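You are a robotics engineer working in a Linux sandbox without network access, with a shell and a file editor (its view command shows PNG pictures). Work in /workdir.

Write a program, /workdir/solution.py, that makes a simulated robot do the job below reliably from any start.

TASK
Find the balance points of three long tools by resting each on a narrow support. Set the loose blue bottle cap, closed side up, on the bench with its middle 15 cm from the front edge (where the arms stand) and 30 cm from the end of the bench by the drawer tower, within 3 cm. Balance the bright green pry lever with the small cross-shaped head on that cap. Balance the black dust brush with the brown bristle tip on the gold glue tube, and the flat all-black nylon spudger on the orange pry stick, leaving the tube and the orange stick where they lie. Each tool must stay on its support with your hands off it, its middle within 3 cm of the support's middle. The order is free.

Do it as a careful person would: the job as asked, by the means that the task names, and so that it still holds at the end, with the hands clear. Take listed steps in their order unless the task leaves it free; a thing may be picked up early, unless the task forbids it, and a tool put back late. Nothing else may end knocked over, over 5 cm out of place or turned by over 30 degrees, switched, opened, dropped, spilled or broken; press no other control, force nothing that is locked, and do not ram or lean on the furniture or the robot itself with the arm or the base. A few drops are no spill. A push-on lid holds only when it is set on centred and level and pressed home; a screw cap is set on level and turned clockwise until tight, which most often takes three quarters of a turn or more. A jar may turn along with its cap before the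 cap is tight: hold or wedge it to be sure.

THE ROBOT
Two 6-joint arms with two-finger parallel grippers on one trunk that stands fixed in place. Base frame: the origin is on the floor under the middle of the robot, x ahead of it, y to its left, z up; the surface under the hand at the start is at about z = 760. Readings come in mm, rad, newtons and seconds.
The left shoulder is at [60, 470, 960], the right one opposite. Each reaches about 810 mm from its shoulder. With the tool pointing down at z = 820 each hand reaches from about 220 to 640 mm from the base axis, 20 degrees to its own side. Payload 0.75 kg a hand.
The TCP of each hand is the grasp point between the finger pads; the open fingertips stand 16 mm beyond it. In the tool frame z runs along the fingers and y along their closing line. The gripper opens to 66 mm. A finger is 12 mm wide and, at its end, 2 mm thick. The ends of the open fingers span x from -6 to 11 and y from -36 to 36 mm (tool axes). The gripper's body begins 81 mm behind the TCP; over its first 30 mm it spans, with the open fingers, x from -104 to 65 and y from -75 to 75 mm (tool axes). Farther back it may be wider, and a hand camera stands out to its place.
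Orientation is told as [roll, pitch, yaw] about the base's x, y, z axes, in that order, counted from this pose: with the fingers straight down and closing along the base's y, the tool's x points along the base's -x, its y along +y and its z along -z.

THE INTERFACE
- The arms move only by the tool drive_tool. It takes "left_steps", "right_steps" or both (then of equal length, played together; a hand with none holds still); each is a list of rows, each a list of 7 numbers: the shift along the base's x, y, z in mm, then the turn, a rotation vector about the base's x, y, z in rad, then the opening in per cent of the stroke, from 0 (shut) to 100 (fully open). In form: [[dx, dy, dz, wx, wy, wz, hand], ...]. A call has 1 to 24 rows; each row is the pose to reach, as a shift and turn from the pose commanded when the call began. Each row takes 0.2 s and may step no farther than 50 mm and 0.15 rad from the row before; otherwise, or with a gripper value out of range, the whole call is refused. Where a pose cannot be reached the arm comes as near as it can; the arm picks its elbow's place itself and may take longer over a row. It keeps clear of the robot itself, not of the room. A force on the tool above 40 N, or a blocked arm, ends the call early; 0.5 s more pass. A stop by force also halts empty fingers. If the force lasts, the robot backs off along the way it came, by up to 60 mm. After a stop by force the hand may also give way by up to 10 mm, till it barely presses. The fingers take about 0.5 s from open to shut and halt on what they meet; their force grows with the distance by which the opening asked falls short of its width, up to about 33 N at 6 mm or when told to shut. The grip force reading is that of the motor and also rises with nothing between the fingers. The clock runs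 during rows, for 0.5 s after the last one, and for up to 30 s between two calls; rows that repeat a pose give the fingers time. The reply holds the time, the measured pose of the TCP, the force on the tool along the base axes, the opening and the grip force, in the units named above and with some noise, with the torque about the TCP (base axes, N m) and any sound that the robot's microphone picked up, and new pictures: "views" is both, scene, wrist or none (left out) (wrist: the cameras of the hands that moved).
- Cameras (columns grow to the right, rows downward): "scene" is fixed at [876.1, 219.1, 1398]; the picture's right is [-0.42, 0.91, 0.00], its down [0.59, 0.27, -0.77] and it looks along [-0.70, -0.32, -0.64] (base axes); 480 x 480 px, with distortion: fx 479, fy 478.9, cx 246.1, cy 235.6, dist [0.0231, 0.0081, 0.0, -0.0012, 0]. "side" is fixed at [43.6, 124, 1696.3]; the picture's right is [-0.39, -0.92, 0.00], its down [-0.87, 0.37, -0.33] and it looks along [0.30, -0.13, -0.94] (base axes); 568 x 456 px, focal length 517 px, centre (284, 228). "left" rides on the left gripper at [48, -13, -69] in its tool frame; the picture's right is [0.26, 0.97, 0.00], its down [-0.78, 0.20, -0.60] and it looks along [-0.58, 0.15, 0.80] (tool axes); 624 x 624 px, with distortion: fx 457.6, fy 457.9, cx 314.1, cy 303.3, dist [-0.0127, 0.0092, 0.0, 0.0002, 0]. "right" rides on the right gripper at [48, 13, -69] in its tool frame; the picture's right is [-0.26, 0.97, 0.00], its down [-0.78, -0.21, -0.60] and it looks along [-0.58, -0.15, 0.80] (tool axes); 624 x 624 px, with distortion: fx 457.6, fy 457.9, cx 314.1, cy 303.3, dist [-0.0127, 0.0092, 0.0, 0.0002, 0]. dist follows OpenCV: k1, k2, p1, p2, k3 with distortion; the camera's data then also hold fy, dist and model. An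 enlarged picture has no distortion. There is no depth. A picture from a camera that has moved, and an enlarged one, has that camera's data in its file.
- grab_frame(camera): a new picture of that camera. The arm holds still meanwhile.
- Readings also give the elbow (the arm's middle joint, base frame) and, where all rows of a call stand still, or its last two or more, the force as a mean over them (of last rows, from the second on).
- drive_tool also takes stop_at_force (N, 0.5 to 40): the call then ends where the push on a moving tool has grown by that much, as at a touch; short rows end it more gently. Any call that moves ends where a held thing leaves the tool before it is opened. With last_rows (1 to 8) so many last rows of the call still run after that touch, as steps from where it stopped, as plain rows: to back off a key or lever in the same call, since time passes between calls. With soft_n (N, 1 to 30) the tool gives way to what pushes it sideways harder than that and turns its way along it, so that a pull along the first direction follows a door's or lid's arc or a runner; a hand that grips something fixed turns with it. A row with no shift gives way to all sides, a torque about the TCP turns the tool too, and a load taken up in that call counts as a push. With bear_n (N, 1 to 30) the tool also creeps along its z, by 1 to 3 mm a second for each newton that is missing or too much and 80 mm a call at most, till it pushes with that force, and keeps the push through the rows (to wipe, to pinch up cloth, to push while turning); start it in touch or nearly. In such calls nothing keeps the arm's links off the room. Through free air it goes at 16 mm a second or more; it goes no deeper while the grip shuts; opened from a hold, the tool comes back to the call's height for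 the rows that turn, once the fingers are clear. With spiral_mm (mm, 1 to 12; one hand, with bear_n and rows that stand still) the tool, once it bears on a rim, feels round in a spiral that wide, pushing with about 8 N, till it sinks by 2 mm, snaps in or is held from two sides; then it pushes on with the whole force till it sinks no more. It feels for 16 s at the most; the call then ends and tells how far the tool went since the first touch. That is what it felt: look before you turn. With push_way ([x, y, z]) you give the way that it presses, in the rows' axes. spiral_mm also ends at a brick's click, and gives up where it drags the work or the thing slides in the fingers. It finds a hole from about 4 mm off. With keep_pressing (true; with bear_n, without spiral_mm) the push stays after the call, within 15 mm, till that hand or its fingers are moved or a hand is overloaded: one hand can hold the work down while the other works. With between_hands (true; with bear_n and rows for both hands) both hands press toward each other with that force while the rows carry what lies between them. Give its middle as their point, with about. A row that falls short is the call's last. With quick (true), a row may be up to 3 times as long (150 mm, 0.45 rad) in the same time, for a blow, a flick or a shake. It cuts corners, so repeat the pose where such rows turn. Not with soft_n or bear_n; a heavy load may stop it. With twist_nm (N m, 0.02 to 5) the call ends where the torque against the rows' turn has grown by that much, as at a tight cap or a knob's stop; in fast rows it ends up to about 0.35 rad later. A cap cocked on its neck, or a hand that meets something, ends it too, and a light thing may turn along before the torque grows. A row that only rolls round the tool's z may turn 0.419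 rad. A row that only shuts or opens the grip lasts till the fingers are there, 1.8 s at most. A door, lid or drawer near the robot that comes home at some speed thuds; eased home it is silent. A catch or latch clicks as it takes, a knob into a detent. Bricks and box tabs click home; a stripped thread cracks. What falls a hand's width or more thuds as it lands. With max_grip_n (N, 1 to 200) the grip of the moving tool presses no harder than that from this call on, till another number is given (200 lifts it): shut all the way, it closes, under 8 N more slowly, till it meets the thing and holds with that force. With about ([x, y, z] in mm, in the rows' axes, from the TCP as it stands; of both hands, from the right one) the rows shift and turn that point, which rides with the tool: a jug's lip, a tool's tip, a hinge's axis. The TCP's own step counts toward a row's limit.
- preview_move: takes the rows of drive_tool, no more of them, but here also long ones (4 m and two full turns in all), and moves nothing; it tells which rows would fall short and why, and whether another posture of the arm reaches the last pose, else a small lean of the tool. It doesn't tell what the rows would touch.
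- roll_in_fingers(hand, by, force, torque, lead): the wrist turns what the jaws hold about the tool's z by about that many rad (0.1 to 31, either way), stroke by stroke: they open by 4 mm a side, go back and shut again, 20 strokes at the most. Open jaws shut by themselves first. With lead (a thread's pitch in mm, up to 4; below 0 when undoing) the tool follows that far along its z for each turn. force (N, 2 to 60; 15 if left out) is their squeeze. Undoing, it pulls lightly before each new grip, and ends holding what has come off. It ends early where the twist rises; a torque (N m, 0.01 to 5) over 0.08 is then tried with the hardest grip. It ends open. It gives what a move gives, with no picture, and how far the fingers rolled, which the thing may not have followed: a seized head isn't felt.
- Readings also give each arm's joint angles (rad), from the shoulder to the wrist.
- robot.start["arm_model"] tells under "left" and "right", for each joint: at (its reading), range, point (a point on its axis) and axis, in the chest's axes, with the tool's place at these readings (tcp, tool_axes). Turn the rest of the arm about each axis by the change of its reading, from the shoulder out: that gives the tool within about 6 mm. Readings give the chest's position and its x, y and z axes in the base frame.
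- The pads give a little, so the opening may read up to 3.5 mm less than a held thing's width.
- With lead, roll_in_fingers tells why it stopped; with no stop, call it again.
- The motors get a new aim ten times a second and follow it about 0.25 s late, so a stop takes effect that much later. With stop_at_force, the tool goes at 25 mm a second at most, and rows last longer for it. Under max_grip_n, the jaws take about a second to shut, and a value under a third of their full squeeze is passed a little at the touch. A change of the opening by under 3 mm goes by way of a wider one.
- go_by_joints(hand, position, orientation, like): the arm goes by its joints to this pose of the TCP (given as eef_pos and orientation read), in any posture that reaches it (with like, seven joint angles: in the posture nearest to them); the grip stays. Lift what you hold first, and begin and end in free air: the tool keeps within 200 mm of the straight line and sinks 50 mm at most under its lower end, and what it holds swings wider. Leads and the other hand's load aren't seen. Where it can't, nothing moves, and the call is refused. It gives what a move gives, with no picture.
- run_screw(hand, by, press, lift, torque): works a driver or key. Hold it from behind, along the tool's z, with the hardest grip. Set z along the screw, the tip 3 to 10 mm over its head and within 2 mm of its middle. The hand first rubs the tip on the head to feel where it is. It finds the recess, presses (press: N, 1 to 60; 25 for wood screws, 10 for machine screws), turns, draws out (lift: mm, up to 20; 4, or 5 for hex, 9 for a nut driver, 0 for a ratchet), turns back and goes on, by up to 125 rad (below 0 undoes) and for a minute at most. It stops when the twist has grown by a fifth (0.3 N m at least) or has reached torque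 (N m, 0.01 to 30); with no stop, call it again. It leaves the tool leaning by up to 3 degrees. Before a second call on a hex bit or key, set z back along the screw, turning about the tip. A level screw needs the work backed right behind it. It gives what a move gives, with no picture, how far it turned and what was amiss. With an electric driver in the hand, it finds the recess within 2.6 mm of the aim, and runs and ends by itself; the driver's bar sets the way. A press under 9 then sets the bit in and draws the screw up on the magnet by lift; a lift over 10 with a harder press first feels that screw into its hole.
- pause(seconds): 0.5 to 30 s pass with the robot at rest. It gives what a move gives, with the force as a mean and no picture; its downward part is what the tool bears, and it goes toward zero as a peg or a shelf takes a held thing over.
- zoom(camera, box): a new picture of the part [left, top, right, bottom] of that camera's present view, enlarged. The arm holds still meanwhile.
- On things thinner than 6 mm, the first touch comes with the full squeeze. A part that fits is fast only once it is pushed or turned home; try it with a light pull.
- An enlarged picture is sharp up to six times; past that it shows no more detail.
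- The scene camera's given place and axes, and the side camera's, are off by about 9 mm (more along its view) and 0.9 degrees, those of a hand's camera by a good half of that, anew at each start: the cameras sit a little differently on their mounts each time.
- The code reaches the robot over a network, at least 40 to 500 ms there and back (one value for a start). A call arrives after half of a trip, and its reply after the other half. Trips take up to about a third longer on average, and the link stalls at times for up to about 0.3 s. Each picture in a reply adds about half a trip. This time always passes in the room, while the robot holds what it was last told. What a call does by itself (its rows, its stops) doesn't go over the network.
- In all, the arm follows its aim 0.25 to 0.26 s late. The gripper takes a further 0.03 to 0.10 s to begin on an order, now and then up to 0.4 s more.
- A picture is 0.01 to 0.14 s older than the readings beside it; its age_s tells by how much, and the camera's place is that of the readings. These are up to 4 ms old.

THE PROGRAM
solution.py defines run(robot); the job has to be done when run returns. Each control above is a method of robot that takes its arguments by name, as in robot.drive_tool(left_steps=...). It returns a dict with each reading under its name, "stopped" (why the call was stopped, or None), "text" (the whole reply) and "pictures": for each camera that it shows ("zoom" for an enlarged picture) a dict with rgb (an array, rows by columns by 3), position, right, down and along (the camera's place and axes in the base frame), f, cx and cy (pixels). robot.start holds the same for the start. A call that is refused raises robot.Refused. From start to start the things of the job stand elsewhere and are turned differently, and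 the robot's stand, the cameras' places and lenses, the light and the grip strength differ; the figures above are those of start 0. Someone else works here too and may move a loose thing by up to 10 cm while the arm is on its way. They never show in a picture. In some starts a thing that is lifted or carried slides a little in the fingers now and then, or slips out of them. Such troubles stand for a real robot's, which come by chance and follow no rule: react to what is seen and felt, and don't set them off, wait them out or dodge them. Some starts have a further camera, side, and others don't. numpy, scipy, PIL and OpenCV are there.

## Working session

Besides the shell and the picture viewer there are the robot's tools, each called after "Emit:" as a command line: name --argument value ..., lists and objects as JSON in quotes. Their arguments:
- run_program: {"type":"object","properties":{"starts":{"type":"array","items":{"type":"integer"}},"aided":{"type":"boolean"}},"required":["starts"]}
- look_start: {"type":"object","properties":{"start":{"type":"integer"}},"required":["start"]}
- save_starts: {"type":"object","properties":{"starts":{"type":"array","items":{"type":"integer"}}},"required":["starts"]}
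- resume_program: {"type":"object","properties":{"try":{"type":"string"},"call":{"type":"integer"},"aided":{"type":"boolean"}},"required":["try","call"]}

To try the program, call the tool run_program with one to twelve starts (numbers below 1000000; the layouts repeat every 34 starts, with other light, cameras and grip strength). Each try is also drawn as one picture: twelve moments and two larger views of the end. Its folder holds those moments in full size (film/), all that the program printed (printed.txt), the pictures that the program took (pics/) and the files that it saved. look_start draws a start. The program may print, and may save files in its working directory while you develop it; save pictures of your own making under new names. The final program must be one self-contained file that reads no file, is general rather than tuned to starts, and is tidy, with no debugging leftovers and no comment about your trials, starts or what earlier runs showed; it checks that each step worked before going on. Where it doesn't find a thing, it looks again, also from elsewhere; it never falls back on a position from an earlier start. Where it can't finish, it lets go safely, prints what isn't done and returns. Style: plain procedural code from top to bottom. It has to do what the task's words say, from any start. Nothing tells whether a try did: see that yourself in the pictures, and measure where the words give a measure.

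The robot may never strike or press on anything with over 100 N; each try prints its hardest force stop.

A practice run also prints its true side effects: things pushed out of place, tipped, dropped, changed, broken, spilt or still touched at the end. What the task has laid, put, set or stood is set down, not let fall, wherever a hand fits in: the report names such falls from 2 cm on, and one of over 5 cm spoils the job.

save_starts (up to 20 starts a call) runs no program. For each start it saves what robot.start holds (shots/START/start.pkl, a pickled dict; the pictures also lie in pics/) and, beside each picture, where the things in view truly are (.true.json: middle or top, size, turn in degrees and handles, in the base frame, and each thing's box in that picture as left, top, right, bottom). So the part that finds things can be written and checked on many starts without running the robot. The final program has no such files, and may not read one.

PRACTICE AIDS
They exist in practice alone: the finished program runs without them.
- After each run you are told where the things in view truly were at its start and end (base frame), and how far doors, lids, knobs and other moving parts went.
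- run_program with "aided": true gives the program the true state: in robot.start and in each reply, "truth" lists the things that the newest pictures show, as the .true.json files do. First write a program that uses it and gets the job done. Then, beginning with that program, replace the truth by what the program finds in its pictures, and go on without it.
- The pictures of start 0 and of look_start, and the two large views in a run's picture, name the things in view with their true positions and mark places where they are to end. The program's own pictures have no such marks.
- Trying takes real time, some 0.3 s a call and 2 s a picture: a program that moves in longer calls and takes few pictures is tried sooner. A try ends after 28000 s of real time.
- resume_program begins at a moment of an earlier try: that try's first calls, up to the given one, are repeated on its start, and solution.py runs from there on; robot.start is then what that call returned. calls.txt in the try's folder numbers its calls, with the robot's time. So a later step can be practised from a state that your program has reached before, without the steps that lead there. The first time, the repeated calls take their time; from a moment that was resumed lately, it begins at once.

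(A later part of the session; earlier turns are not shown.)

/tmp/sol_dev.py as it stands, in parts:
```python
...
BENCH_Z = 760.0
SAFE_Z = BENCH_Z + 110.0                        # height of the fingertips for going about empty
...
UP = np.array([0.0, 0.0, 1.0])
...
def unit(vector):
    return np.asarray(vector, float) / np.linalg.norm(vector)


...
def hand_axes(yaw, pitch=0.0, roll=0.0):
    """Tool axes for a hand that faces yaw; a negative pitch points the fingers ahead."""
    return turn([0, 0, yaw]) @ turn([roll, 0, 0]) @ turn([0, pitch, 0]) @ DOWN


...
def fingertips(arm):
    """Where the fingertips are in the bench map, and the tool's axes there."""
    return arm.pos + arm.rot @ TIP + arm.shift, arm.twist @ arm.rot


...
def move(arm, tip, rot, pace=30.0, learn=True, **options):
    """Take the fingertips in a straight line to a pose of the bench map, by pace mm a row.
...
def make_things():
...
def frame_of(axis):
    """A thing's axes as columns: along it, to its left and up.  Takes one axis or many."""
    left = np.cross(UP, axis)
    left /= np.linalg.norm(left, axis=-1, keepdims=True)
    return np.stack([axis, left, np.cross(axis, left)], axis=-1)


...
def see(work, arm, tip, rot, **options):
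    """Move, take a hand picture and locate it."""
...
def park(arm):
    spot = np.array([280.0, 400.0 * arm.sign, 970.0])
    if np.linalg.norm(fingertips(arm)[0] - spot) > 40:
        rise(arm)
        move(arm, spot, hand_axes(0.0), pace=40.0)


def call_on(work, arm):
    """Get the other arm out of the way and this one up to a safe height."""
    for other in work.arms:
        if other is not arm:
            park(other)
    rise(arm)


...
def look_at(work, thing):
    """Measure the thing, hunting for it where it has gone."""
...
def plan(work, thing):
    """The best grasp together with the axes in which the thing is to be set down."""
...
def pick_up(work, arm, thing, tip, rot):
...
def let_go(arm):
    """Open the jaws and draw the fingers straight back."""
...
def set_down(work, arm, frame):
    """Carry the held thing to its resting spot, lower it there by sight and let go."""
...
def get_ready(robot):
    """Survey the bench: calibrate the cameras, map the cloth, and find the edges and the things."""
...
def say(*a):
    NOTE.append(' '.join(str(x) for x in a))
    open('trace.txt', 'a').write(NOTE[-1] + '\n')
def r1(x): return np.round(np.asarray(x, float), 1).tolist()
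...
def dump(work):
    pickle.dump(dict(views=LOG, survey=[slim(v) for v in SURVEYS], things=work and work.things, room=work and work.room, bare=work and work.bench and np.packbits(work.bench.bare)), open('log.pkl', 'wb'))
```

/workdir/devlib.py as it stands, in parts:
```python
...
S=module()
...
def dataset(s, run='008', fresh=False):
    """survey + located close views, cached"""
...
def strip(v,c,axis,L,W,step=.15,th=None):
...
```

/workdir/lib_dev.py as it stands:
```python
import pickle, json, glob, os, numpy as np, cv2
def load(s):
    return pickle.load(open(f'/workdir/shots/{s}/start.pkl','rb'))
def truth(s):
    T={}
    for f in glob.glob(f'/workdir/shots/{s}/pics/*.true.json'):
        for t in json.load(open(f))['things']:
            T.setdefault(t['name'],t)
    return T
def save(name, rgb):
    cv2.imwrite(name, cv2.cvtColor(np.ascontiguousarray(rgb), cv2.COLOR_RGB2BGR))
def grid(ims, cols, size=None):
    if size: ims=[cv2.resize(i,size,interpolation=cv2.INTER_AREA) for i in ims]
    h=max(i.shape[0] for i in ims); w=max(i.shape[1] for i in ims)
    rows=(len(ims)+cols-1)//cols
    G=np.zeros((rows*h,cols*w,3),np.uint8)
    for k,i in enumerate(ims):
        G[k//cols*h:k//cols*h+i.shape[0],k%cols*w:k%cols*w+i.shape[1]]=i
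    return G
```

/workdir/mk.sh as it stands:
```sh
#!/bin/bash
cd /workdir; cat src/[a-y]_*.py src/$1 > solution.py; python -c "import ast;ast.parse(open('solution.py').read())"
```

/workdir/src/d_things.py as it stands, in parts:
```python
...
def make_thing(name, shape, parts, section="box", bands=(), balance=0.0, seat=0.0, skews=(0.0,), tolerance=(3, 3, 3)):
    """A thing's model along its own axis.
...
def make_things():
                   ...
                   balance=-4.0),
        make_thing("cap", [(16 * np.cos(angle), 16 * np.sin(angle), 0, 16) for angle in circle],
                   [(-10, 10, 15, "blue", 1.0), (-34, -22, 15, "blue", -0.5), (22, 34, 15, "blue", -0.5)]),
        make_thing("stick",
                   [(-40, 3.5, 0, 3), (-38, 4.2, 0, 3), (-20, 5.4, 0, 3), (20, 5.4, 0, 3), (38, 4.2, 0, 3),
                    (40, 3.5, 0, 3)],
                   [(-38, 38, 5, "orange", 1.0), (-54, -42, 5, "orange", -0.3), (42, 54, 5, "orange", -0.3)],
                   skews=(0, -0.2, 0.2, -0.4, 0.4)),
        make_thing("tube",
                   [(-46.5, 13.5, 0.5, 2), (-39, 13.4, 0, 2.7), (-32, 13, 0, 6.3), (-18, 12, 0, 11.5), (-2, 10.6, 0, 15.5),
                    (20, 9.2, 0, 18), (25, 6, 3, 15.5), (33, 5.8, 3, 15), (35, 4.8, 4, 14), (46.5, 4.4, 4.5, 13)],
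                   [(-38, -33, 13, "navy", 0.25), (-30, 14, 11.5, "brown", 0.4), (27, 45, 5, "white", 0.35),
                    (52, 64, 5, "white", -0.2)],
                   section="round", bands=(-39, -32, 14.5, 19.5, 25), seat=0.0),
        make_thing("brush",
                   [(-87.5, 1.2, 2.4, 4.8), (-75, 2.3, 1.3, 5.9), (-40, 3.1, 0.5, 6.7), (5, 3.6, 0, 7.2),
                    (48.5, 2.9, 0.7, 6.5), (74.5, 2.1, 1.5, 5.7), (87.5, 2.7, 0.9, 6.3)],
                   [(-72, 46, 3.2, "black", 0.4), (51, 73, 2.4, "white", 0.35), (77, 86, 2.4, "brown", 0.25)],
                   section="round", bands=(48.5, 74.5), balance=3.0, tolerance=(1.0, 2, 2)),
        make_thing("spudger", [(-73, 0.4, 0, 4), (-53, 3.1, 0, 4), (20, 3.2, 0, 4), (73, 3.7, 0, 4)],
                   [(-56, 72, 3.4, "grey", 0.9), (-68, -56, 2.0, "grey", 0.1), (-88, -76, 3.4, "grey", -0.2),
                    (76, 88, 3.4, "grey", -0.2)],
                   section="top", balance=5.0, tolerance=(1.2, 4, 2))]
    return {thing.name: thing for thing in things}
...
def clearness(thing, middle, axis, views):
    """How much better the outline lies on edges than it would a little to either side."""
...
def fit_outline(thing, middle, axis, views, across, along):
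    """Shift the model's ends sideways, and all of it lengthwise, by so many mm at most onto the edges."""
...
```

View /workdir/v/show.png

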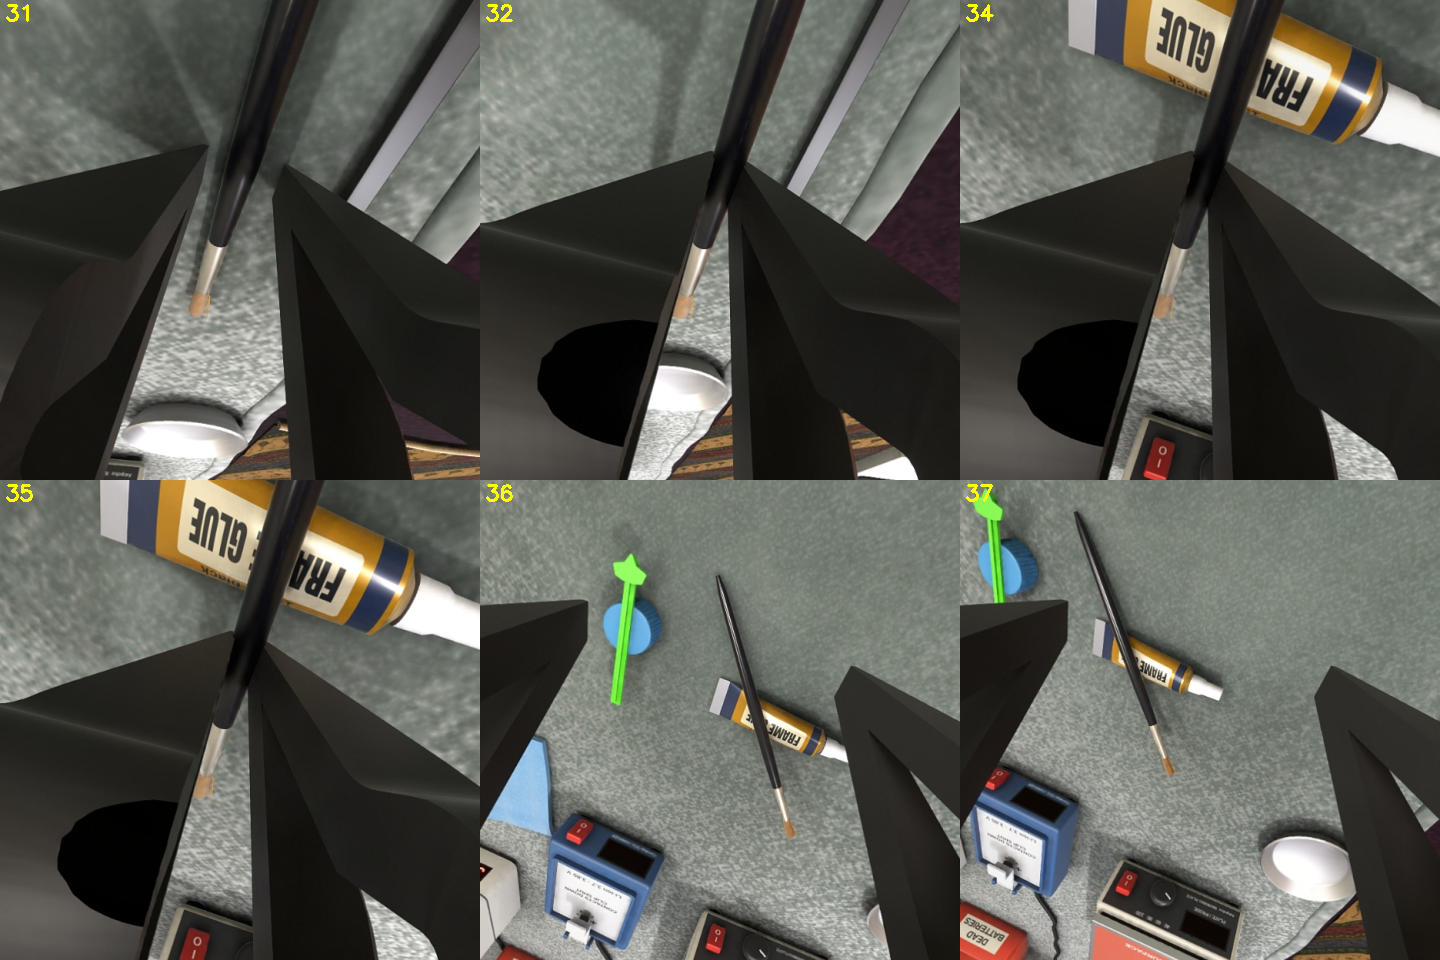

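```bash
cd /workdir && cat > src/z_probe.py <<'E'


def run(robot):
    import traceback
    work = None
    truth = {}
    class Spy:
        start = robot.start
        def drive_tool(self, **k):
            r = robot.drive_tool(**k)
            for t in r.get('truth') or []: truth[t['name']] = t
            return r
    try:
        work = get_ready(Spy())
        tube = work.things['tube']; look_at(work, tube); look_at(work, work.things['cap'])
        cap = work.things['cap']
        off = np.r_[cap.middle[:2] - truth['bottle cap']['centre'][:2], 0]
        mid = np.array(truth['glue tube']['centre']) + off
        say('offset', off, 'tube truth in map', mid, 'fit', tube.middle)
        arm = work.arms[1]; call_on(work, arm); arm.grip = 0.0
        def probe(s, t, yaw, low):
            rot = hand_axes(yaw, 0.0)
            p = np.array([mid[0] + t, mid[1] + s, BENCH_Z])
            see(work, arm, p + 24 * UP, rot, pace=8.0)
            if np.linalg.norm((fingertips(arm)[0] - p)[:2]) > 1.2: see(work, arm, p + 22 * UP, rot, pace=3.0)
            see(work, arm, p + low * UP, rot, pace=2.0, learn=False)
            at = fingertips(arm)[0]
            say('PROBE', s, t, 'at', r1([at[1] - mid[1], at[0] - mid[0], at[2] - BENCH_Z]), 'aim', low, 'F', r1(arm.force), truth['glue tube']['centre'], truth['glue tube']['tilt'], truth['glue tube']['yaw'])
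            move(arm, p + 26 * UP, rot, pace=8.0, learn=False)
        move(arm, np.r_[mid[:2], SAFE_Z], hand_axes(0, 0))
        probe(0, -40, 0, -5)
        for s in range(-40, 46, 4):
            probe(s, 0, 0, float(np.interp(s, [-40, -15, 10, 25, 32], [-3, 4, 8, 9, 7])))
        for s in (0, 18):
            for t in (0, 3, -3, 6, -6, 9):
                probe(s, t, 1.5, 7.0)
        for arm in work.arms: park(arm)
    except Exception:
        traceback.print_exc()
    dump(work)
E
./mk.sh z_probe.py
```

```text
(no output)
```

Emit:
run_program --starts '[0]' --aided true

```text
start 0: the program ran to its end; ended at 394 s after 139 calls; force stops 0; side effects: none; picture: runs/010_start0/film.png
truly, at the start (base frame, mm): bottle cap middle [470.0, -160.0, 768.0], turned -90.0 degrees; repair bench top [410.0, 360.0, 760.0], turned -90.0 degrees; pry lever middle [406.0, -352.0, 762.0], turned -90.0 degrees; dust brush middle [286.0, 107.0, 764.0], turned -90.0 degrees; glue tube middle [391.0, -43.0, 769.0], turned 0.0 degrees; nylon spudger middle [285.0, 138.0, 762.0], turned -90.0 degrees; pry stick middle [400.0, 201.0, 761.0], turned -155.0 degrees; charger switch middle [564.0, -166.0, 783.0], turned to -12.0 degrees (shut -12.0, open 12.0); glue cap middle [391.0, -2.0, 769.0], turned 0.0 degrees; screen cloth middle [569.0, -277.0, 763.0], its own corners [[496.0, -218.0, 763.0], [511.0, -345.0, 765.0], [639.0, -335.0, 763.0], [623.0, -208.0, 763.0]], 100% lying open; screw dish middle [515.0, 125.0, 767.0], turned -90.0 degrees; water bottle middle [527.0, -402.0, 844.0], turned 155.0 degrees; battery charger middle [640.0, -140.0, 787.0], turned -93.0 degrees; battery clip middle [672.0, -142.0, 813.0], turned to -0.0 degrees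 (shut 0.0, open 100.0); warming plate switch middle [622.0, -15.0, 791.0], turned to -12.0 degrees (shut -12.0, open 12.0); temperature dial middle [613.0, 22.0, 790.0], turned to 0.0 degrees (shut 0.0, open 120.0)
truly, at the end (base frame, mm): bottle cap middle [470.0, -160.0, 768.0], turned -90.0 degrees; repair bench top [410.0, 360.0, 760.0], turned -90.0 degrees; pry lever middle [406.0, -352.0, 762.0], turned -90.0 degrees; dust brush middle [286.0, 107.0, 764.0], turned -90.0 degrees; glue tube middle [411.0, -28.0, 769.0], turned -2.0 degrees; nylon spudger middle [285.0, 138.0, 762.0], turned -90.0 degrees; pry stick middle [400.0, 201.0, 761.0], turned -155.0 degrees; water bottle middle [527.0, -402.0, 844.0], turned 155.0 degrees; screen cloth middle [569.0, -277.0, 763.0], its own corners [[496.0, -218.0, 763.0], [511.0, -345.0, 765.0], [639.0, -335.0, 763.0], [623.0, -208.0, 763.0]], 100% lying open; charger switch middle [564.0, -166.0, 783.0], turned to -12.0 degrees (shut -12.0, open 12.0); screw dish middle [515.0, 125.0, 767.0], turned -90.0 degrees
truly, parts that move: charger switch turns from -12 (shut) to 12 (open) degrees: -12 at the start, -12 to -12 on the way, -12 at the end; battery clip turns from 0 (shut) to 100 (open) degrees: -0 at the start, -0 to -0 on the way, -0 at the end; warming plate switch turns from -12 (shut) to 12 (open) degrees: -12 at the start, -12 to -12 on the way, -12 at the end; temperature dial turns from 0 (shut) to 120 (open) degrees: 0 at the start, 0 to 0 on the way, 0 at the end; start key slides from 0 (shut) to 2 (open) mm: -0 at the start, -0 to -0 on the way, -0 at the end
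```

```bash
cd /workdir; grep -E "PROBE|offset|close|LOST" runs/010_start0/trace.txt
```

```text
close tube 0.19 ([393.2, -44.2, 9.0], 89.6, 'tilt', 0.0)
close cap 0.41 ([471.6, -161.8, 8.0], 95.4, 'tilt', 0.0)
offset [ 1.64952271 -1.80791165  0.        ] tube truth in map [392.64952271 -44.80791165 769.        ] fit [393.22024602 -44.23482375 769.        ]
PROBE 0 -40 at [0.0, -38.7, 0.7] aim -5 F [-5.9, -8.3, 5.6] [391.0, -43.0, 769.0] 90 0.0
PROBE -40 0 at [-37.9, 2.3, 2.5] aim -3.0 F [-7.2, -7.4, 1.8] [391.0, -43.0, 769.0] 90 0.0
PROBE -36 0 at [-33.6, 2.4, 3.1] aim -1.88 F [4.1, 5.6, 6.0] [393.0, -40.0, 769.0] 90 0.0
PROBE -32 0 at [-31.7, 0.9, 3.5] aim -0.7599999999999998 F [-0.4, -1.1, 8.9] [394.0, -40.0, 769.0] 90 0.0
PROBE -28 0 at [-27.6, 1.1, 4.7] aim 0.3600000000000003 F [7.0, 9.2, 10.6] [394.0, -39.0, 769.0] 90 0.0
PROBE -24 0 at [-23.6, 1.1, 5.8] aim 1.4800000000000004 F [6.3, 8.9, 11.2] [395.0, -39.0, 769.0] 90 0.0
PROBE -20 0 at [-19.2, 1.1, 7.5] aim 2.6000000000000005 F [-5.4, -6.4, 7.2] [395.0, -38.0, 769.0] 90 0.0
PROBE -16 0 at [-14.9, 1.7, 8.4] aim 3.7200000000000006 F [4.3, 4.1, 8.3] [397.0, -36.0, 769.0] 90 0.0
PROBE -12 0 at [-11.2, 1.6, 8.9] aim 4.48 F [7.0, 8.4, 10.7] [398.0, -35.0, 769.0] 90 1.0
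PROBE -8 0 at [-7.4, 0.8, 9.7] aim 5.12 F [-6.3, -7.3, 7.4] [398.0, -35.0, 769.0] 90 0.0
PROBE -4 0 at [-3.1, 1.4, 10.8] aim 5.76 F [-2.8, -2.2, 7.1] [399.0, -34.0, 769.0] 90 1.0
PROBE 0 0 at [0.4, 0.7, 11.4] aim 6.4 F [4.9, 8.0, 7.5] [400.0, -33.0, 769.0] 90 1.0
PROBE 4 0 at [4.1, 1.4, 12.4] aim 7.04 F [-7.5, -8.5, 5.7] [400.0, -32.0, 769.0] 90 1.0
PROBE 8 0 at [8.3, 1.1, 12.7] aim 7.68 F [9.5, 12.5, 10.6] [401.0, -31.0, 769.0] 90 1.0
PROBE 12 0 at [12.0, 0.4, 13.3] aim 8.133333333333333 F [-13.9, -18.2, 4.9] [402.0, -30.0, 769.0] 90 0.0
PROBE 16 0 at [17.1, 1.1, 13.9] aim 8.4 F [-3.9, -4.0, 6.3] [403.0, -30.0, 769.0] 90 0.0
PROBE 20 0 at [21.2, 1.1, 14.0] aim 8.666666666666666 F [-7.1, -9.9, 7.0] [403.0, -29.0, 769.0] 90 0.0
PROBE 24 0 at [24.5, 1.9, 14.4] aim 8.933333333333334 F [1.8, 4.1, 6.9] [404.0, -28.0, 769.0] 90 0.0
PROBE 28 0 at [28.5, -0.5, 11.8] aim 8.142857142857142 F [-4.3, -5.7, 4.1] [404.0, -27.0, 770.0] 95 -2.0
PROBE 32 0 at [30.1, 0.2, 6.5] aim 7.0 F [-10.1, -13.7, 2.0] [408.0, -28.0, 769.0] 90 -3.0
PROBE 36 0 at [35.6, 0.8, 7.4] aim 7.0 F [-5.4, -7.4, 1.0] [408.0, -28.0, 769.0] 90 -3.0
PROBE 40 0 at [38.3, 0.3, 6.9] aim 7.0 F [-14.3, -20.4, 1.2] [408.0, -28.0, 769.0] 90 -3.0
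PROBE 44 0 at [42.3, 0.4, 6.8] aim 7.0 F [1.4, 2.7, 2.3] [408.0, -28.0, 769.0] 90 -3.0
PROBE 0 0 at [2.8, 2.2, 21.2] aim 7.0 F [-11.6, -16.9, 0.1] [408.0, -28.0, 769.0] 90 -3.0
PROBE 0 3 at [-2.0, 1.8, 6.0] aim 7.0 F [-13.6, -17.2, 2.9] [408.0, -28.0, 769.0] 90 -3.0
PROBE 0 -3 at [1.4, -1.9, 12.7] aim 7.0 F [2.4, 2.7, 3.1] [408.0, -28.0, 769.0] 90 -3.0
PROBE 0 6 at [-2.7, 4.0, 2.6] aim 7.0 F [-9.6, -14.8, 1.9] [410.0, -28.0, 769.0] 90 -1.0
PROBE 0 -6 at [1.4, -5.5, 14.1] aim 7.0 F [-5.1, -7.7, -1.7] [410.0, -28.0, 769.0] 90 -1.0
PROBE 0 9 at [1.0, 9.9, 10.3] aim 7.0 F [-14.2, -17.9, 6.4] [410.0, -28.0, 769.0] 90 -1.0
PROBE 18 0 at [17.9, -0.2, 5.8] aim 7.0 F [5.1, 6.3, 3.3] [410.0, -28.0, 769.0] 90 -1.0
PROBE 18 3 at [16.5, 1.6, 4.0] aim 7.0 F [0.8, 2.3, 2.4] [410.0, -28.0, 769.0] 90 -1.0
PROBE 18 -3 at [17.8, -2.8, 9.5] aim 7.0 F [9.8, 13.1, -3.5] [410.0, -28.0, 769.0] 90 -1.0
PROBE 18 6 at [17.4, 4.4, 9.0] aim 7.0 F [-12.0, -15.9, 2.6] [410.0, -28.0, 769.0] 90 -1.0
PROBE 18 -6 at [19.2, -5.3, 13.9] aim 7.0 F [1.2, -1.8, -4.0] [410.0, -28.0, 769.0] 90 -1.0
PROBE 18 9 at [19.8, 10.1, 11.0] aim 7.0 F [0.2, 0.8, 2.8] [411.0, -28.0, 769.0] 90 -2.0
```

```bash
cd /workdir && cat >> devlib.py <<'E'
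def runlog(run):
    L=pickle.load(open(f'/workdir/runs/{run}/log.pkl','rb'))
    for v in L['views']+L['survey']:
        v.log=np.log(v.rgb.astype(np.float32)+12); v.arm=types.SimpleNamespace(mount=v.mount,side=v.side)
    return L
E
cat > t20.py <<'E'
from devlib import *
L=runlog('009_start0'); V=L['views']; th=S.make_things()['tube']
name,(r,mid,ax)=V[26].fit
print(mid,ax)
ims=[strip(V[i],mid,ax,60,22,.1,th) for i in (25,26)]
ims+=[strip(V[33],mid,ax,60,22,.1,th)]
for im in ims:
    for s in range(-60,61,10): cv2.line(im,(int((s+60)*10),0),(int((s+60)*10),12),(255,255,0),2)
save('v/a.png',np.vstack(ims))
E
python t20.py
```

```text
[393.34 -44.29 769.  ] [0.01 1.   0.  ]
```

View /workdir/v/a.png

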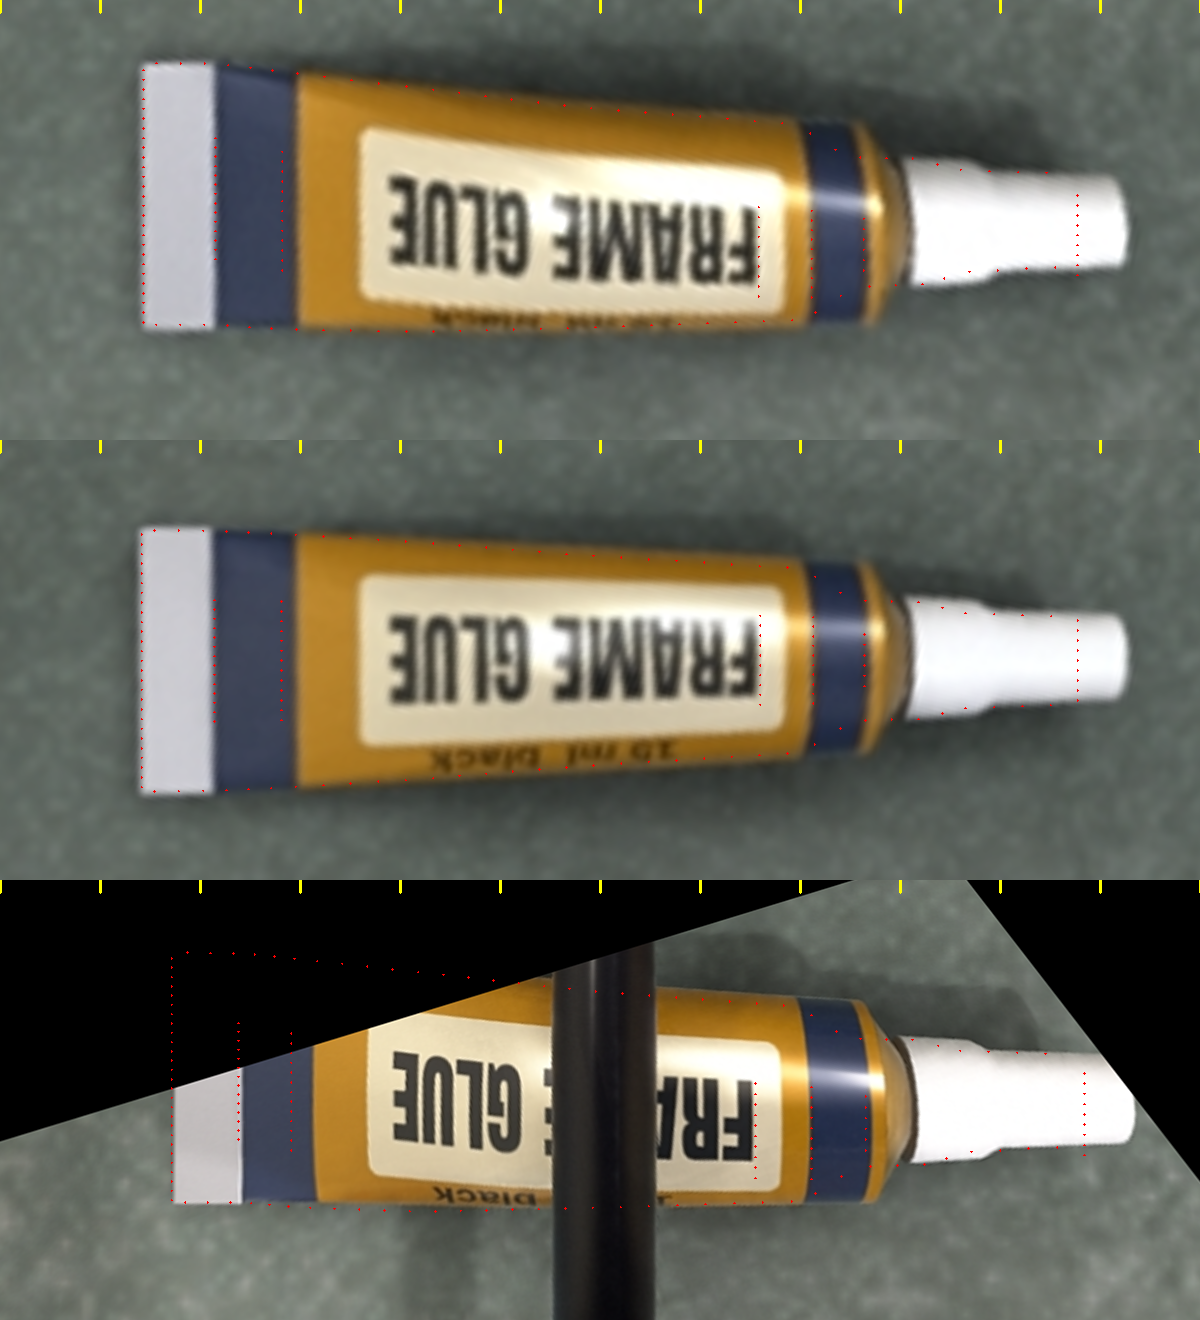

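```bash
cd /workdir && python - <<'E'
import re
p='src/d_things.py'; s=open(p).read()
a=s.index('        make_thing("tube"'); b=s.index('        make_thing("brush"')
s=s[:a]+'''        make_thing("tube",
                   [(-49, 13.5, 0.5, 2), (-41.5, 13.4, 0, 2.7), (-33, 13, 0, 5), (-16, 11.9, 0, 11), (-2, 10.9, 0, 14.7),
                    (9, 10.2, 0, 16.4), (23.5, 9.3, 0, 18), (27.7, 6.1, 3, 15), (35.5, 5.9, 3, 15), (37.5, 4.9, 4, 14),
                    (49, 4.4, 4.5, 13.3)],
                   [(-41, -34, 13, "navy", 0.25), (-31, 16, 11.5, "brown", 0.4), (29, 47, 5, "white", 0.35),
                    (54, 66, 5, "white", -0.2)],
                   section="round", bands=(-41.5, -33, 17, 22.5, 27.8), seat=19.5),
'''+s[b:]
open(p,'w').write(s)
E
cat > t21.py <<'E'
from devlib import *
th=S.make_things()['tube']; ims=[]
for s in (23,0,31,10):
    arms,V,bench,T=dataset(s)
    vs=[v for v in V if v.tag=='glue tube']
    t=np.array(T['glue tube']['centre'],float); ax=S.unit(np.array(T['glue cap']['centre'])-t)
    mid,ax2=S.fit_outline(th,t+2.5*ax,ax,vs,8,10)
    print(s,len(vs),mid-t,ax2,S.clearness(th,mid,ax2,vs))
    ims.append(np.hstack([strip(v,mid,ax2,56,18,.16,th) for v in vs[:2]]))
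save('v/a.png',np.vstack(ims))
E
python t21.py
```

```text
23 2 [4.55 2.22 0.  ] [0.02 1.   0.  ] 0.28325003
0 2 [2.49 1.02 0.  ] [0.01 1.   0.  ] 0.28817177
31 2 [3.84 2.5  0.  ] [0.01 1.   0.  ] 0.29606572
10 2 [1.31 3.42 0.  ] [0. 1. 0.] 0.25992024
```

View /workdir/v/a.png

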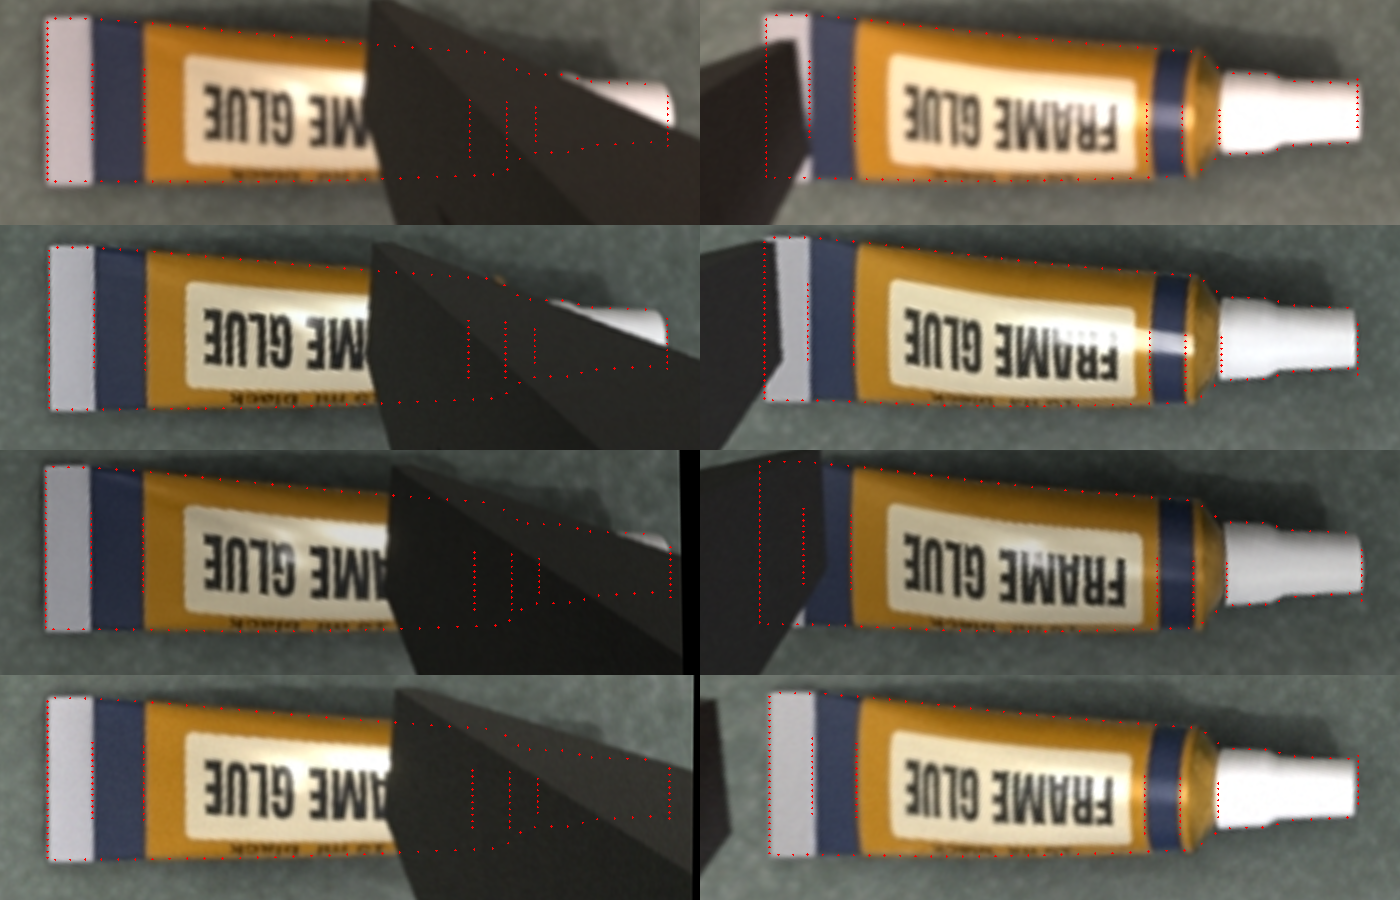

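```bash
cd /workdir && cat > src/z_brush.py <<'E'


TRIALS = [(19.5, 1.0), (19.5, 1.0), (12, 1.0), (12, 1.0), (4, 1.0), (-3, 1.0)]
def run(robot):
    import traceback
    work = None
    truth = {}
    class Spy:
        start = robot.start
        def drive_tool(self, **k):
            r = robot.drive_tool(**k)
            for t in r.get('truth') or []: truth[t['name']] = t
            return r
    def tell(*names):
        for n in names:
            t = truth.get(n)
            if t: say('TRUTH', n, t['centre'], t['yaw'], t['tilt'], t['foot_top_z'])
    try:
        work = get_ready(Spy())
        thing, tube = work.things['brush'], work.things['tube']
        look_at(work, tube); look_at(work, thing)
        for seat, balance in TRIALS:
            tube.seat, thing.balance = seat, balance
            say('TRIAL', seat, balance)
            try:
                arm, tip, rot, frame = plan(work, thing)
                pick_up(work, arm, thing, tip, rot)
                set_down(work, arm, frame)
                look_at(work, thing); tell('dust brush', 'glue tube')
                f = frame_of(tube.axis)
                say('RESULT middle in tube', r1((thing.middle - tube.middle) @ f), 'axis', np.round(thing.axis @ f, 3))
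            except RuntimeError as e:
                say('TROUBLE', e); print(e)
                for arm in work.arms:
                    if fingertips(arm)[0][2] < 830: let_go(arm)
                look_at(work, tube); look_at(work, thing)
        for arm in work.arms: park(arm)
    except Exception:
        traceback.print_exc()
    dump(work)
E
./mk.sh z_brush.py
```

```text
(no output)
```

Emit:
run_program --starts '[0]' --aided true

```text
start 0: the program ran to its end; ended at 325 s after 120 calls; force stops 0; side effects: none; picture: runs/011_start0/film.png
truly, at the start (base frame, mm): bottle cap middle [470.0, -160.0, 768.0], turned -90.0 degrees; repair bench top [410.0, 360.0, 760.0], turned -90.0 degrees; pry lever middle [406.0, -352.0, 762.0], turned -90.0 degrees; dust brush middle [286.0, 107.0, 764.0], turned -90.0 degrees; glue tube middle [391.0, -43.0, 769.0], turned 0.0 degrees; nylon spudger middle [285.0, 138.0, 762.0], turned -90.0 degrees; pry stick middle [400.0, 201.0, 761.0], turned -155.0 degrees; charger switch middle [564.0, -166.0, 783.0], turned to -12.0 degrees (shut -12.0, open 12.0); glue cap middle [391.0, -2.0, 769.0], turned 0.0 degrees; screen cloth middle [569.0, -277.0, 763.0], its own corners [[496.0, -218.0, 763.0], [511.0, -345.0, 765.0], [639.0, -335.0, 763.0], [623.0, -208.0, 763.0]], 100% lying open; screw dish middle [515.0, 125.0, 767.0], turned -90.0 degrees; water bottle middle [527.0, -402.0, 844.0], turned 155.0 degrees; battery charger middle [640.0, -140.0, 787.0], turned -93.0 degrees; battery clip middle [672.0, -142.0, 813.0], turned to -0.0 degrees (shut 0.0, open 100.0); warming plate switch middle [622.0, -15.0, 791.0], turned to -12.0 degrees (shut -12.0, open 12.0); temperature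 dial middle [613.0, 22.0, 790.0], turned to 0.0 degrees (shut 0.0, open 120.0)
truly, at the end (base frame, mm): bottle cap middle [470.0, -160.0, 768.0], turned -90.0 degrees; repair bench top [410.0, 360.0, 760.0], turned -90.0 degrees; pry lever middle [406.0, -352.0, 762.0], turned -90.0 degrees; dust brush middle [394.0, -61.0, 771.0], turned -64.0 degrees; glue tube middle [391.0, -38.0, 769.0], turned 0.0 degrees; nylon spudger middle [285.0, 138.0, 762.0], turned -90.0 degrees; pry stick middle [400.0, 201.0, 761.0], turned -155.0 degrees; water bottle middle [527.0, -402.0, 844.0], turned 155.0 degrees; screen cloth middle [569.0, -277.0, 763.0], its own corners [[496.0, -218.0, 763.0], [511.0, -345.0, 765.0], [639.0, -335.0, 763.0], [623.0, -208.0, 763.0]], 100% lying open; charger switch middle [564.0, -166.0, 783.0], turned to -12.0 degrees (shut -12.0, open 12.0); screw dish middle [515.0, 125.0, 767.0], turned -90.0 degrees
truly, parts that move: charger switch turns from -12 (shut) to 12 (open) degrees: -12 at the start, -12 to -12 on the way, -12 at the end; battery clip turns from 0 (shut) to 100 (open) degrees: -0 at the start, -0 to -0 on the way, -0 at the end; warming plate switch turns from -12 (shut) to 12 (open) degrees: -12 at the start, -12 to -12 on the way, -12 at the end; temperature dial turns from 0 (shut) to 120 (open) degrees: 0 at the start, 0 to 0 on the way, 0 at the end; start key slides from 0 (shut) to 2 (open) mm: -0 at the start, -0 to -0 on the way, -0 at the end; minus contact pin slides from 0 (shut) to 1 (open) mm: -0 at the start, -0 to -0 on the way, -0 at the end
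```

```bash
cd /workdir; grep -vE "^ see|rough|still" runs/011_start0/trace.txt
```

```text
bench [214.0, -452.0] 0.0 goal [364.0, -152.0, 760.0]
close tube 0.24 ([393.5, -42.0, 9.0], 89.5, 'tilt', 0.0)
close brush 0.37 ([288.3, 105.1, 4.8], -0.1, 'tilt', -0.4)
TRIAL 19.5 1.0
plan brush 0.21 left [312.8, 105.1, 760.7] [-0.   -0.15  0.  ] hold [22.3, -0.0, -6.3] end [-0.01 -0.15 -0.2 ]
grip brush 5.6 [311.5, 107.0, 761.7]
release brush off [0.8, 0.7, -2.0] slope 0.4
close brush 0.29 ([393.0, -22.4, 22.2], 2.0, 'tilt', -18.2)
TRUTH dust brush [391.0, -21.0, 781.0] -83.0 25 [758.0, 805.0]
TRUTH glue tube [391.0, -43.0, 769.0] 0.0 90 [760.0, 778.0]
RESULT middle in tube [19.6, 0.7, 13.2] axis [ 0.043 -0.977 -0.208]
TRIAL 19.5 1.0
plan brush 0.27 right [416.0, -21.6, 775.1] [ 0.03 -0.09  0.  ] hold [21.3, -0.0, -8.8] end [-0.01 -0.3   0.  ]
grip brush 6.2 [415.8, -22.7, 773.4]
release brush off [0.5, 0.7, 2.6] slope 0.3
close brush 0.23 ([394.5, -22.7, 21.8], 1.6, 'tilt', -18.0)
TRUTH dust brush [392.0, -21.0, 781.0] -83.0 25 [758.0, 804.0]
TRUTH glue tube [391.0, -43.0, 769.0] 0.0 90 [760.0, 778.0]
RESULT middle in tube [19.3, -0.8, 12.8] axis [ 0.037 -0.978 -0.206]
TRIAL 12 1.0
plan brush 0.24 right [417.4, -22.0, 774.1] [0.03 0.06 0.  ] hold [22.3, 0.0, -6.3] end [-0.01 -0.15  0.  ]
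grip brush 5.6 [417.4, -20.6, 774.6]
release brush off [1.6, 1.4, 4.6] slope 0.6
close brush 0.29 ([412.4, -105.1, 2.3], 32.9, 'tilt', 3.8)
close brush 0.33 ([412.0, -103.8, 4.3], 31.0, 'tilt', -1.0)
TRUTH dust brush [410.0, -102.0, 763.0] 121.0 150 [758.0, 769.0]
TRUTH glue tube [391.0, -41.0, 769.0] 0.0 90 [760.0, 778.0]
RESULT middle in tube [-61.6, -19.3, -5.4] axis [ 0.523 -0.852  0.   ]
TRIAL 12 1.0
plan brush 0.13 right [432.8, -91.4, 760.0] [0.54 0.   0.  ] hold [23.0, 0.0, -3.6] end [-0.01  0.    0.  ]
grip brush 6.2 [430.2, -91.1, 761.0]
release brush off [-0.0, -0.3, -0.2] slope -0.3
close brush 0.32 ([393.0, -30.9, 20.5], 1.0, 'tilt', -16.7)
TRUTH dust brush [391.0, -29.0, 780.0] 96.0 155 [758.0, 802.0]
TRUTH glue tube [391.0, -41.0, 769.0] 0.0 90 [760.0, 778.0]
RESULT middle in tube [11.1, 0.6, 11.5] axis [ 0.026 -0.981 -0.191]
TRIAL 4 1.0
plan brush 0.16 right [416.0, -30.4, 773.2] [0.02 0.04 0.  ] hold [22.3, -0.0, -6.3] end [-0.01 -0.15  0.  ]
grip brush 6.2 [415.5, -32.4, 771.1]
release brush off [-0.0, 0.3, 2.1] slope -0.1
close brush 0.27 ([394.7, -38.3, 19.2], 1.3, 'tilt', -15.5)
TRUTH dust brush [392.0, -36.0, 778.0] 96.0 156 [758.0, 799.0]
TRUTH glue tube [391.0, -41.0, 769.0] 0.0 90 [760.0, 778.0]
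RESULT middle in tube [3.7, -1.2, 10.2] axis [ 0.03  -0.984 -0.177]
TRIAL -3 1.0
plan brush 0.13 right [417.8, -37.8, 772.1] [0.02 0.03 0.  ] hold [22.3, -0.0, -6.3] end [-0.01 -0.15  0.  ]
grip brush 5.9 [417.7, -37.5, 772.1]
release brush off [0.2, 0.0, 0.6] slope -0.1
close brush 0.30 ([395.7, -62.8, 12.1], 41.2, 'tilt', 7.6)
TRUTH dust brush [394.0, -61.0, 771.0] -64.0 72 [758.0, 783.0]
TRUTH glue tube [391.0, -38.0, 769.0] 0.0 90 [760.0, 778.0]
RESULT middle in tube [-20.8, -2.3, 3.1] axis [ 0.663 -0.743  0.087]
```

```bash
cd /workdir && grep -E "^ see|TRIAL|grip|release" runs/011_start0/trace.txt | cut -c1-150 | sed -n 5,52p
```

```text
TRIAL 19.5 1.0
 see 4 left ok aim [312.8, 105.1, 45.7] err [-0.1, 1.5, 0.8] [-0.7, -0.2, 0.4] shift [1.4, 3.3, -1.3] [0.4, 0.7, 2.3] w 19.2 F [0.6, -1.4, 2.0]
 see 5 left ok aim [312.8, 105.1, 11.7] err [1.0, -0.2, 0.8] [-0.2, 0.1, 0.2] shift [2.0, 3.6, -1.1] [0.5, 1.0, 2.5] w 19.2 F [-5.3, 10.0, 1.3]
 see 6 left ok aim [312.8, 105.1, 0.2] err [-1.6, 3.2, 1.2] [0.4, -0.1, -0.2] shift [1.6, 3.8, -0.9] [0.4, 0.8, 2.4] w 18.6 F [-0.8, 0.7, 9.2]
grip brush 5.6 [311.5, 107.0, 761.7]
 see 7 left ok aim [311.5, 107.0, 30.7] err [0.0, 0.1, -0.7] [0.1, 0.1, 0.2] shift [1.6, 3.5, -1.0] [0.4, 0.8, 2.4] w 5.6 F [5.4, -7.9, -4.7]
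 see 8 left ok aim [415.4, -23.0, 30.7] err [-4.1, 2.3, -7.9] [0.4, 0.0, -0.5] shift [0.3, 2.6, -1.7] [0.3, 0.2, 2.0] w 5.6 F [-8.4, 9.7, 0.9]
 see 9 left ok aim [415.4, -23.0, 23.3] err [-0.5, -0.5, 0.4] [-0.1, 0.4, 0.0] shift [0.2, 2.5, -1.8] [0.3, 0.4, 2.0] w 5.6 F [-6.8, 8.0, 1.4]
 see 10 left ok aim [415.4, -23.0, 19.0] err [0.8, 0.3, -1.7] [-0.1, -0.2, 0.2] shift [0.2, 2.6, -1.8] [0.3, 0.3, 2.0] w 5.6 F [-6.6, 9.1, 2.0]
release brush off [0.8, 0.7, -2.0] slope 0.4
 see 11 left ok aim [312.2, -52.4, 120.5] err [-0.6, -0.3, -1.3] [0.4, 1.0, -0.2] shift [0.6, 2.6, -1.2] [0.5, 1.4, 1.8] w 65.4 F [4.8, -9.6, -3.3]
 see 12 left ok aim [312.9, 31.6, 120.5] err [2.0, -1.7, 6.5] [-0.6, -0.1, -0.0] shift [0.3, 2.3, -1.4] [0.4, 1.5, 1.9] w 65.4 F [3.5, -5.1, -2.9]
TRIAL 19.5 1.0
 see 13 right ok aim [416.0, -21.6, 60.1] err [-1.1, -3.1, -6.7] [-0.6, 0.5, -0.3] shift [0.5, -5.1, -0.4] [-0.0, 1.4, 0.4] w 18.9 F [2.8, 3.6, 3.2]
 see 14 right ok aim [416.0, -21.6, 26.1] err [0.0, -1.0, -1.5] [-0.1, 0.0, -0.1] shift [0.2, -5.3, -0.4] [-0.0, 1.4, 0.2] w 18.9 F [5.1, 4.7, 3.3]
 see 15 right ok aim [416.0, -21.6, 14.6] err [-0.8, -1.4, -1.0] [-0.1, 0.1, -0.0] shift [0.4, -5.3, -0.2] [-0.0, 1.4, 0.3] w 18.9 F [-10.7, -14.4, 1.
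grip brush 6.2 [415.8, -22.7, 773.4]
 see 16 right ok aim [415.8, -22.7, 24.4] err [-2.0, -1.9, -7.5] [-0.6, 0.6, 0.2] shift [0.3, -5.3, -0.3] [-0.0, 1.4, 0.3] w 6.2 F [-4.7, -5.1, -5.5]
 see 17 right ok aim [416.8, -22.7, 29.2] err [0.3, -1.5, -7.5] [-0.9, -0.1, -0.3] shift [1.0, -6.2, -2.2] [-0.5, 1.2, 0.0] w 6.2 F [7.3, 10.3, -5.8]
 see 18 right ok aim [416.8, -22.7, 21.3] err [0.5, 0.0, -0.1] [0.1, -0.0, 0.2] shift [1.2, -6.3, -2.0] [-0.4, 1.3, 0.0] w 5.9 F [11.6, 17.7, -4.3]
 see 19 right ok aim [416.8, -22.7, 17.0] err [0.6, -0.2, 4.2] [-0.0, -0.1, 0.1] shift [1.2, -6.3, -1.9] [-0.5, 1.3, -0.0] w 5.9 F [-7.5, -13.1, 1.8]
 see 20 right ok aim [416.8, -22.7, 17.0] err [0.3, -0.6, 2.7] [0.0, -0.1, -0.1] shift [1.0, -6.3, -1.8] [-0.5, 1.2, -0.1] w 5.9 F [-8.4, -14.8, 0.5]
 see 21 right ok aim [416.8, -22.7, 17.0] err [0.5, 0.8, 3.0] [0.3, -0.2, 0.1] shift [1.0, -6.4, -1.9] [-0.5, 1.2, -0.1] w 5.9 F [-2.5, -6.4, 0.9]
release brush off [0.5, 0.7, 2.6] slope 0.3
 see 22 right ok aim [317.9, -57.2, 112.0] err [-0.7, 4.0, 5.5] [0.7, -0.0, 0.4] shift [0.2, -4.2, 0.1] [-0.1, 1.3, 0.3] w 66.0 F [10.5, 17.3, -0.3]
 see 23 right ok aim [318.6, 26.8, 112.0] err [0.8, -1.3, 1.7] [0.0, -0.1, 0.4] shift [0.8, -4.3, -0.3] [-0.1, 1.4, 0.6] w 66.0 F [-8.7, -18.8, -0.5]
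TRIAL 12 1.0
 see 24 right ok aim [417.4, -22.0, 59.1] err [-1.6, -0.5, -3.3] [0.1, 0.1, 0.1] shift [0.3, -4.5, 0.9] [0.2, 1.4, 0.6] w 18.9 F [-10.5, -12.9, -0.4]
 see 25 right ok aim [417.4, -22.0, 25.1] err [-0.8, -1.3, -1.7] [-0.2, 0.0, -0.1] shift [0.1, -4.7, 0.8] [0.3, 1.5, 0.5] w 18.9 F [-9.3, -11.8, 0.4]
 see 26 right ok aim [417.4, -22.0, 13.6] err [-0.7, 1.2, -0.1] [0.1, 0.2, -0.2] shift [0.2, -4.6, 1.1] [0.2, 1.4, 0.4] w 18.9 F [-8.3, -9.2, 1.5]
grip brush 5.6 [417.4, -20.6, 774.6]
 see 27 right ok aim [417.4, -20.6, 25.6] err [-0.2, 0.1, -4.7] [-0.2, 0.3, 0.0] shift [0.3, -4.6, 1.2] [0.1, 1.4, 0.5] w 5.6 F [19.4, 23.7, -4.8]
 see 28 right ok aim [416.6, -30.2, 30.3] err [0.3, -0.5, -8.7] [-0.5, 0.1, -0.7] shift [0.3, -5.1, -0.7] [-0.2, 1.5, 0.2] w 5.6 F [5.4, 7.0, -6.6]
 see 29 right ok aim [416.6, -30.2, 22.0] err [0.0, 1.3, 2.5] [0.0, 0.1, 0.2] shift [0.5, -5.3, -0.7] [-0.2, 1.4, 0.2] w 5.6 F [12.5, 19.9, -3.9]
 see 30 right ok aim [416.6, -30.2, 22.0] err [2.2, 1.9, 3.0] [0.4, -0.5, -0.3] shift [0.4, -5.4, -0.7] [-0.1, 1.4, 0.2] w 5.6 F [10.4, 13.9, -1.7]
 see 31 right ok aim [416.6, -30.2, 22.0] err [-0.1, 1.2, 2.4] [0.1, 0.1, 0.2] shift [0.2, -5.7, -0.8] [-0.2, 1.4, 0.2] w 5.6 F [4.9, 6.3, -0.9]
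 see 32 right ok aim [416.6, -30.2, 22.0] err [1.4, 2.2, 2.8] [0.4, -0.3, -0.1] shift [0.6, -5.2, -0.8] [-0.2, 1.4, 0.1] w 5.6 F [-0.8, -1.5, -0.4]
 see 33 right ok aim [416.6, -30.2, 17.7] err [1.5, 1.5, 4.5] [0.5, -0.4, 0.1] shift [0.5, -5.4, -0.8] [-0.2, 1.3, 0.1] w 5.6 F [-6.4, -9.8, -0.2]
 see 34 right ok aim [416.6, -30.2, 17.7] err [0.5, 2.0, 4.7] [0.6, -0.1, 0.1] shift [0.5, -5.6, -0.8] [-0.2, 1.3, 0.2] w 5.6 F [-10.1, -14.1, -0.3]
 see 35 right ok aim [416.6, -30.2, 17.7] err [1.6, 1.4, 5.1] [0.3, -0.4, 0.1] shift [0.5, -5.4, -0.8] [-0.1, 1.4, 0.1] w 5.6 F [-1.6, -3.2, 1.6]
release brush off [1.6, 1.4, 4.6] slope 0.6
 see 36 right ok aim [318.5, 19.3, 112.0] err [0.0, 1.8, 5.5] [0.3, -0.5, 0.7] shift [0.5, -4.5, -0.2] [-0.1, 1.4, 0.6] w 66.0 F [-3.0, -6.9, -1.1]
 see 37 right ok aim [317.8, -64.7, 112.0] err [0.4, 3.2, 5.1] [0.5, -0.3, -0.5] shift [-0.2, -4.1, 0.0] [-0.1, 1.3, 0.4] w 66.0 F [1.7, 2.7, -4.8]
 see 38 right ok aim [323.4, -101.1, 112.0] err [0.7, -2.1, 1.0] [0.5, 0.3, -0.1] shift [-0.1, -5.6, 0.0] [-0.0, 1.3, 0.3] w 66.0 F [0.8, 3.1, -4.3]
 see 39 right ok aim [367.4, -172.7, 112.0] err [0.2, 0.2, 0.5] [0.3, 0.2, 0.1] shift [-0.8, -5.2, 0.4] [0.2, 1.3, 0.2] w 66.0 F [8.0, 8.5, -2.1]
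TRIAL 12 1.0
 see 40 right ok aim [432.8, -91.4, 45.0] err [-0.1, -1.6, -2.3] [-0.4, 0.2, 0.3] shift [0.2, -6.2, 0.4] [0.1, 1.5, 0.2] w 18.6 F [-2.1, -2.9, 0.0]
 see 41 right ok aim [432.8, -91.4, 11.0] err [-0.6, 1.3, 1.7] [0.6, -0.7, -0.2] shift [0.4, -6.3, 0.5] [0.4, 1.0, 0.2] w 18.6 F [6.0, 6.2, 3.2]
```

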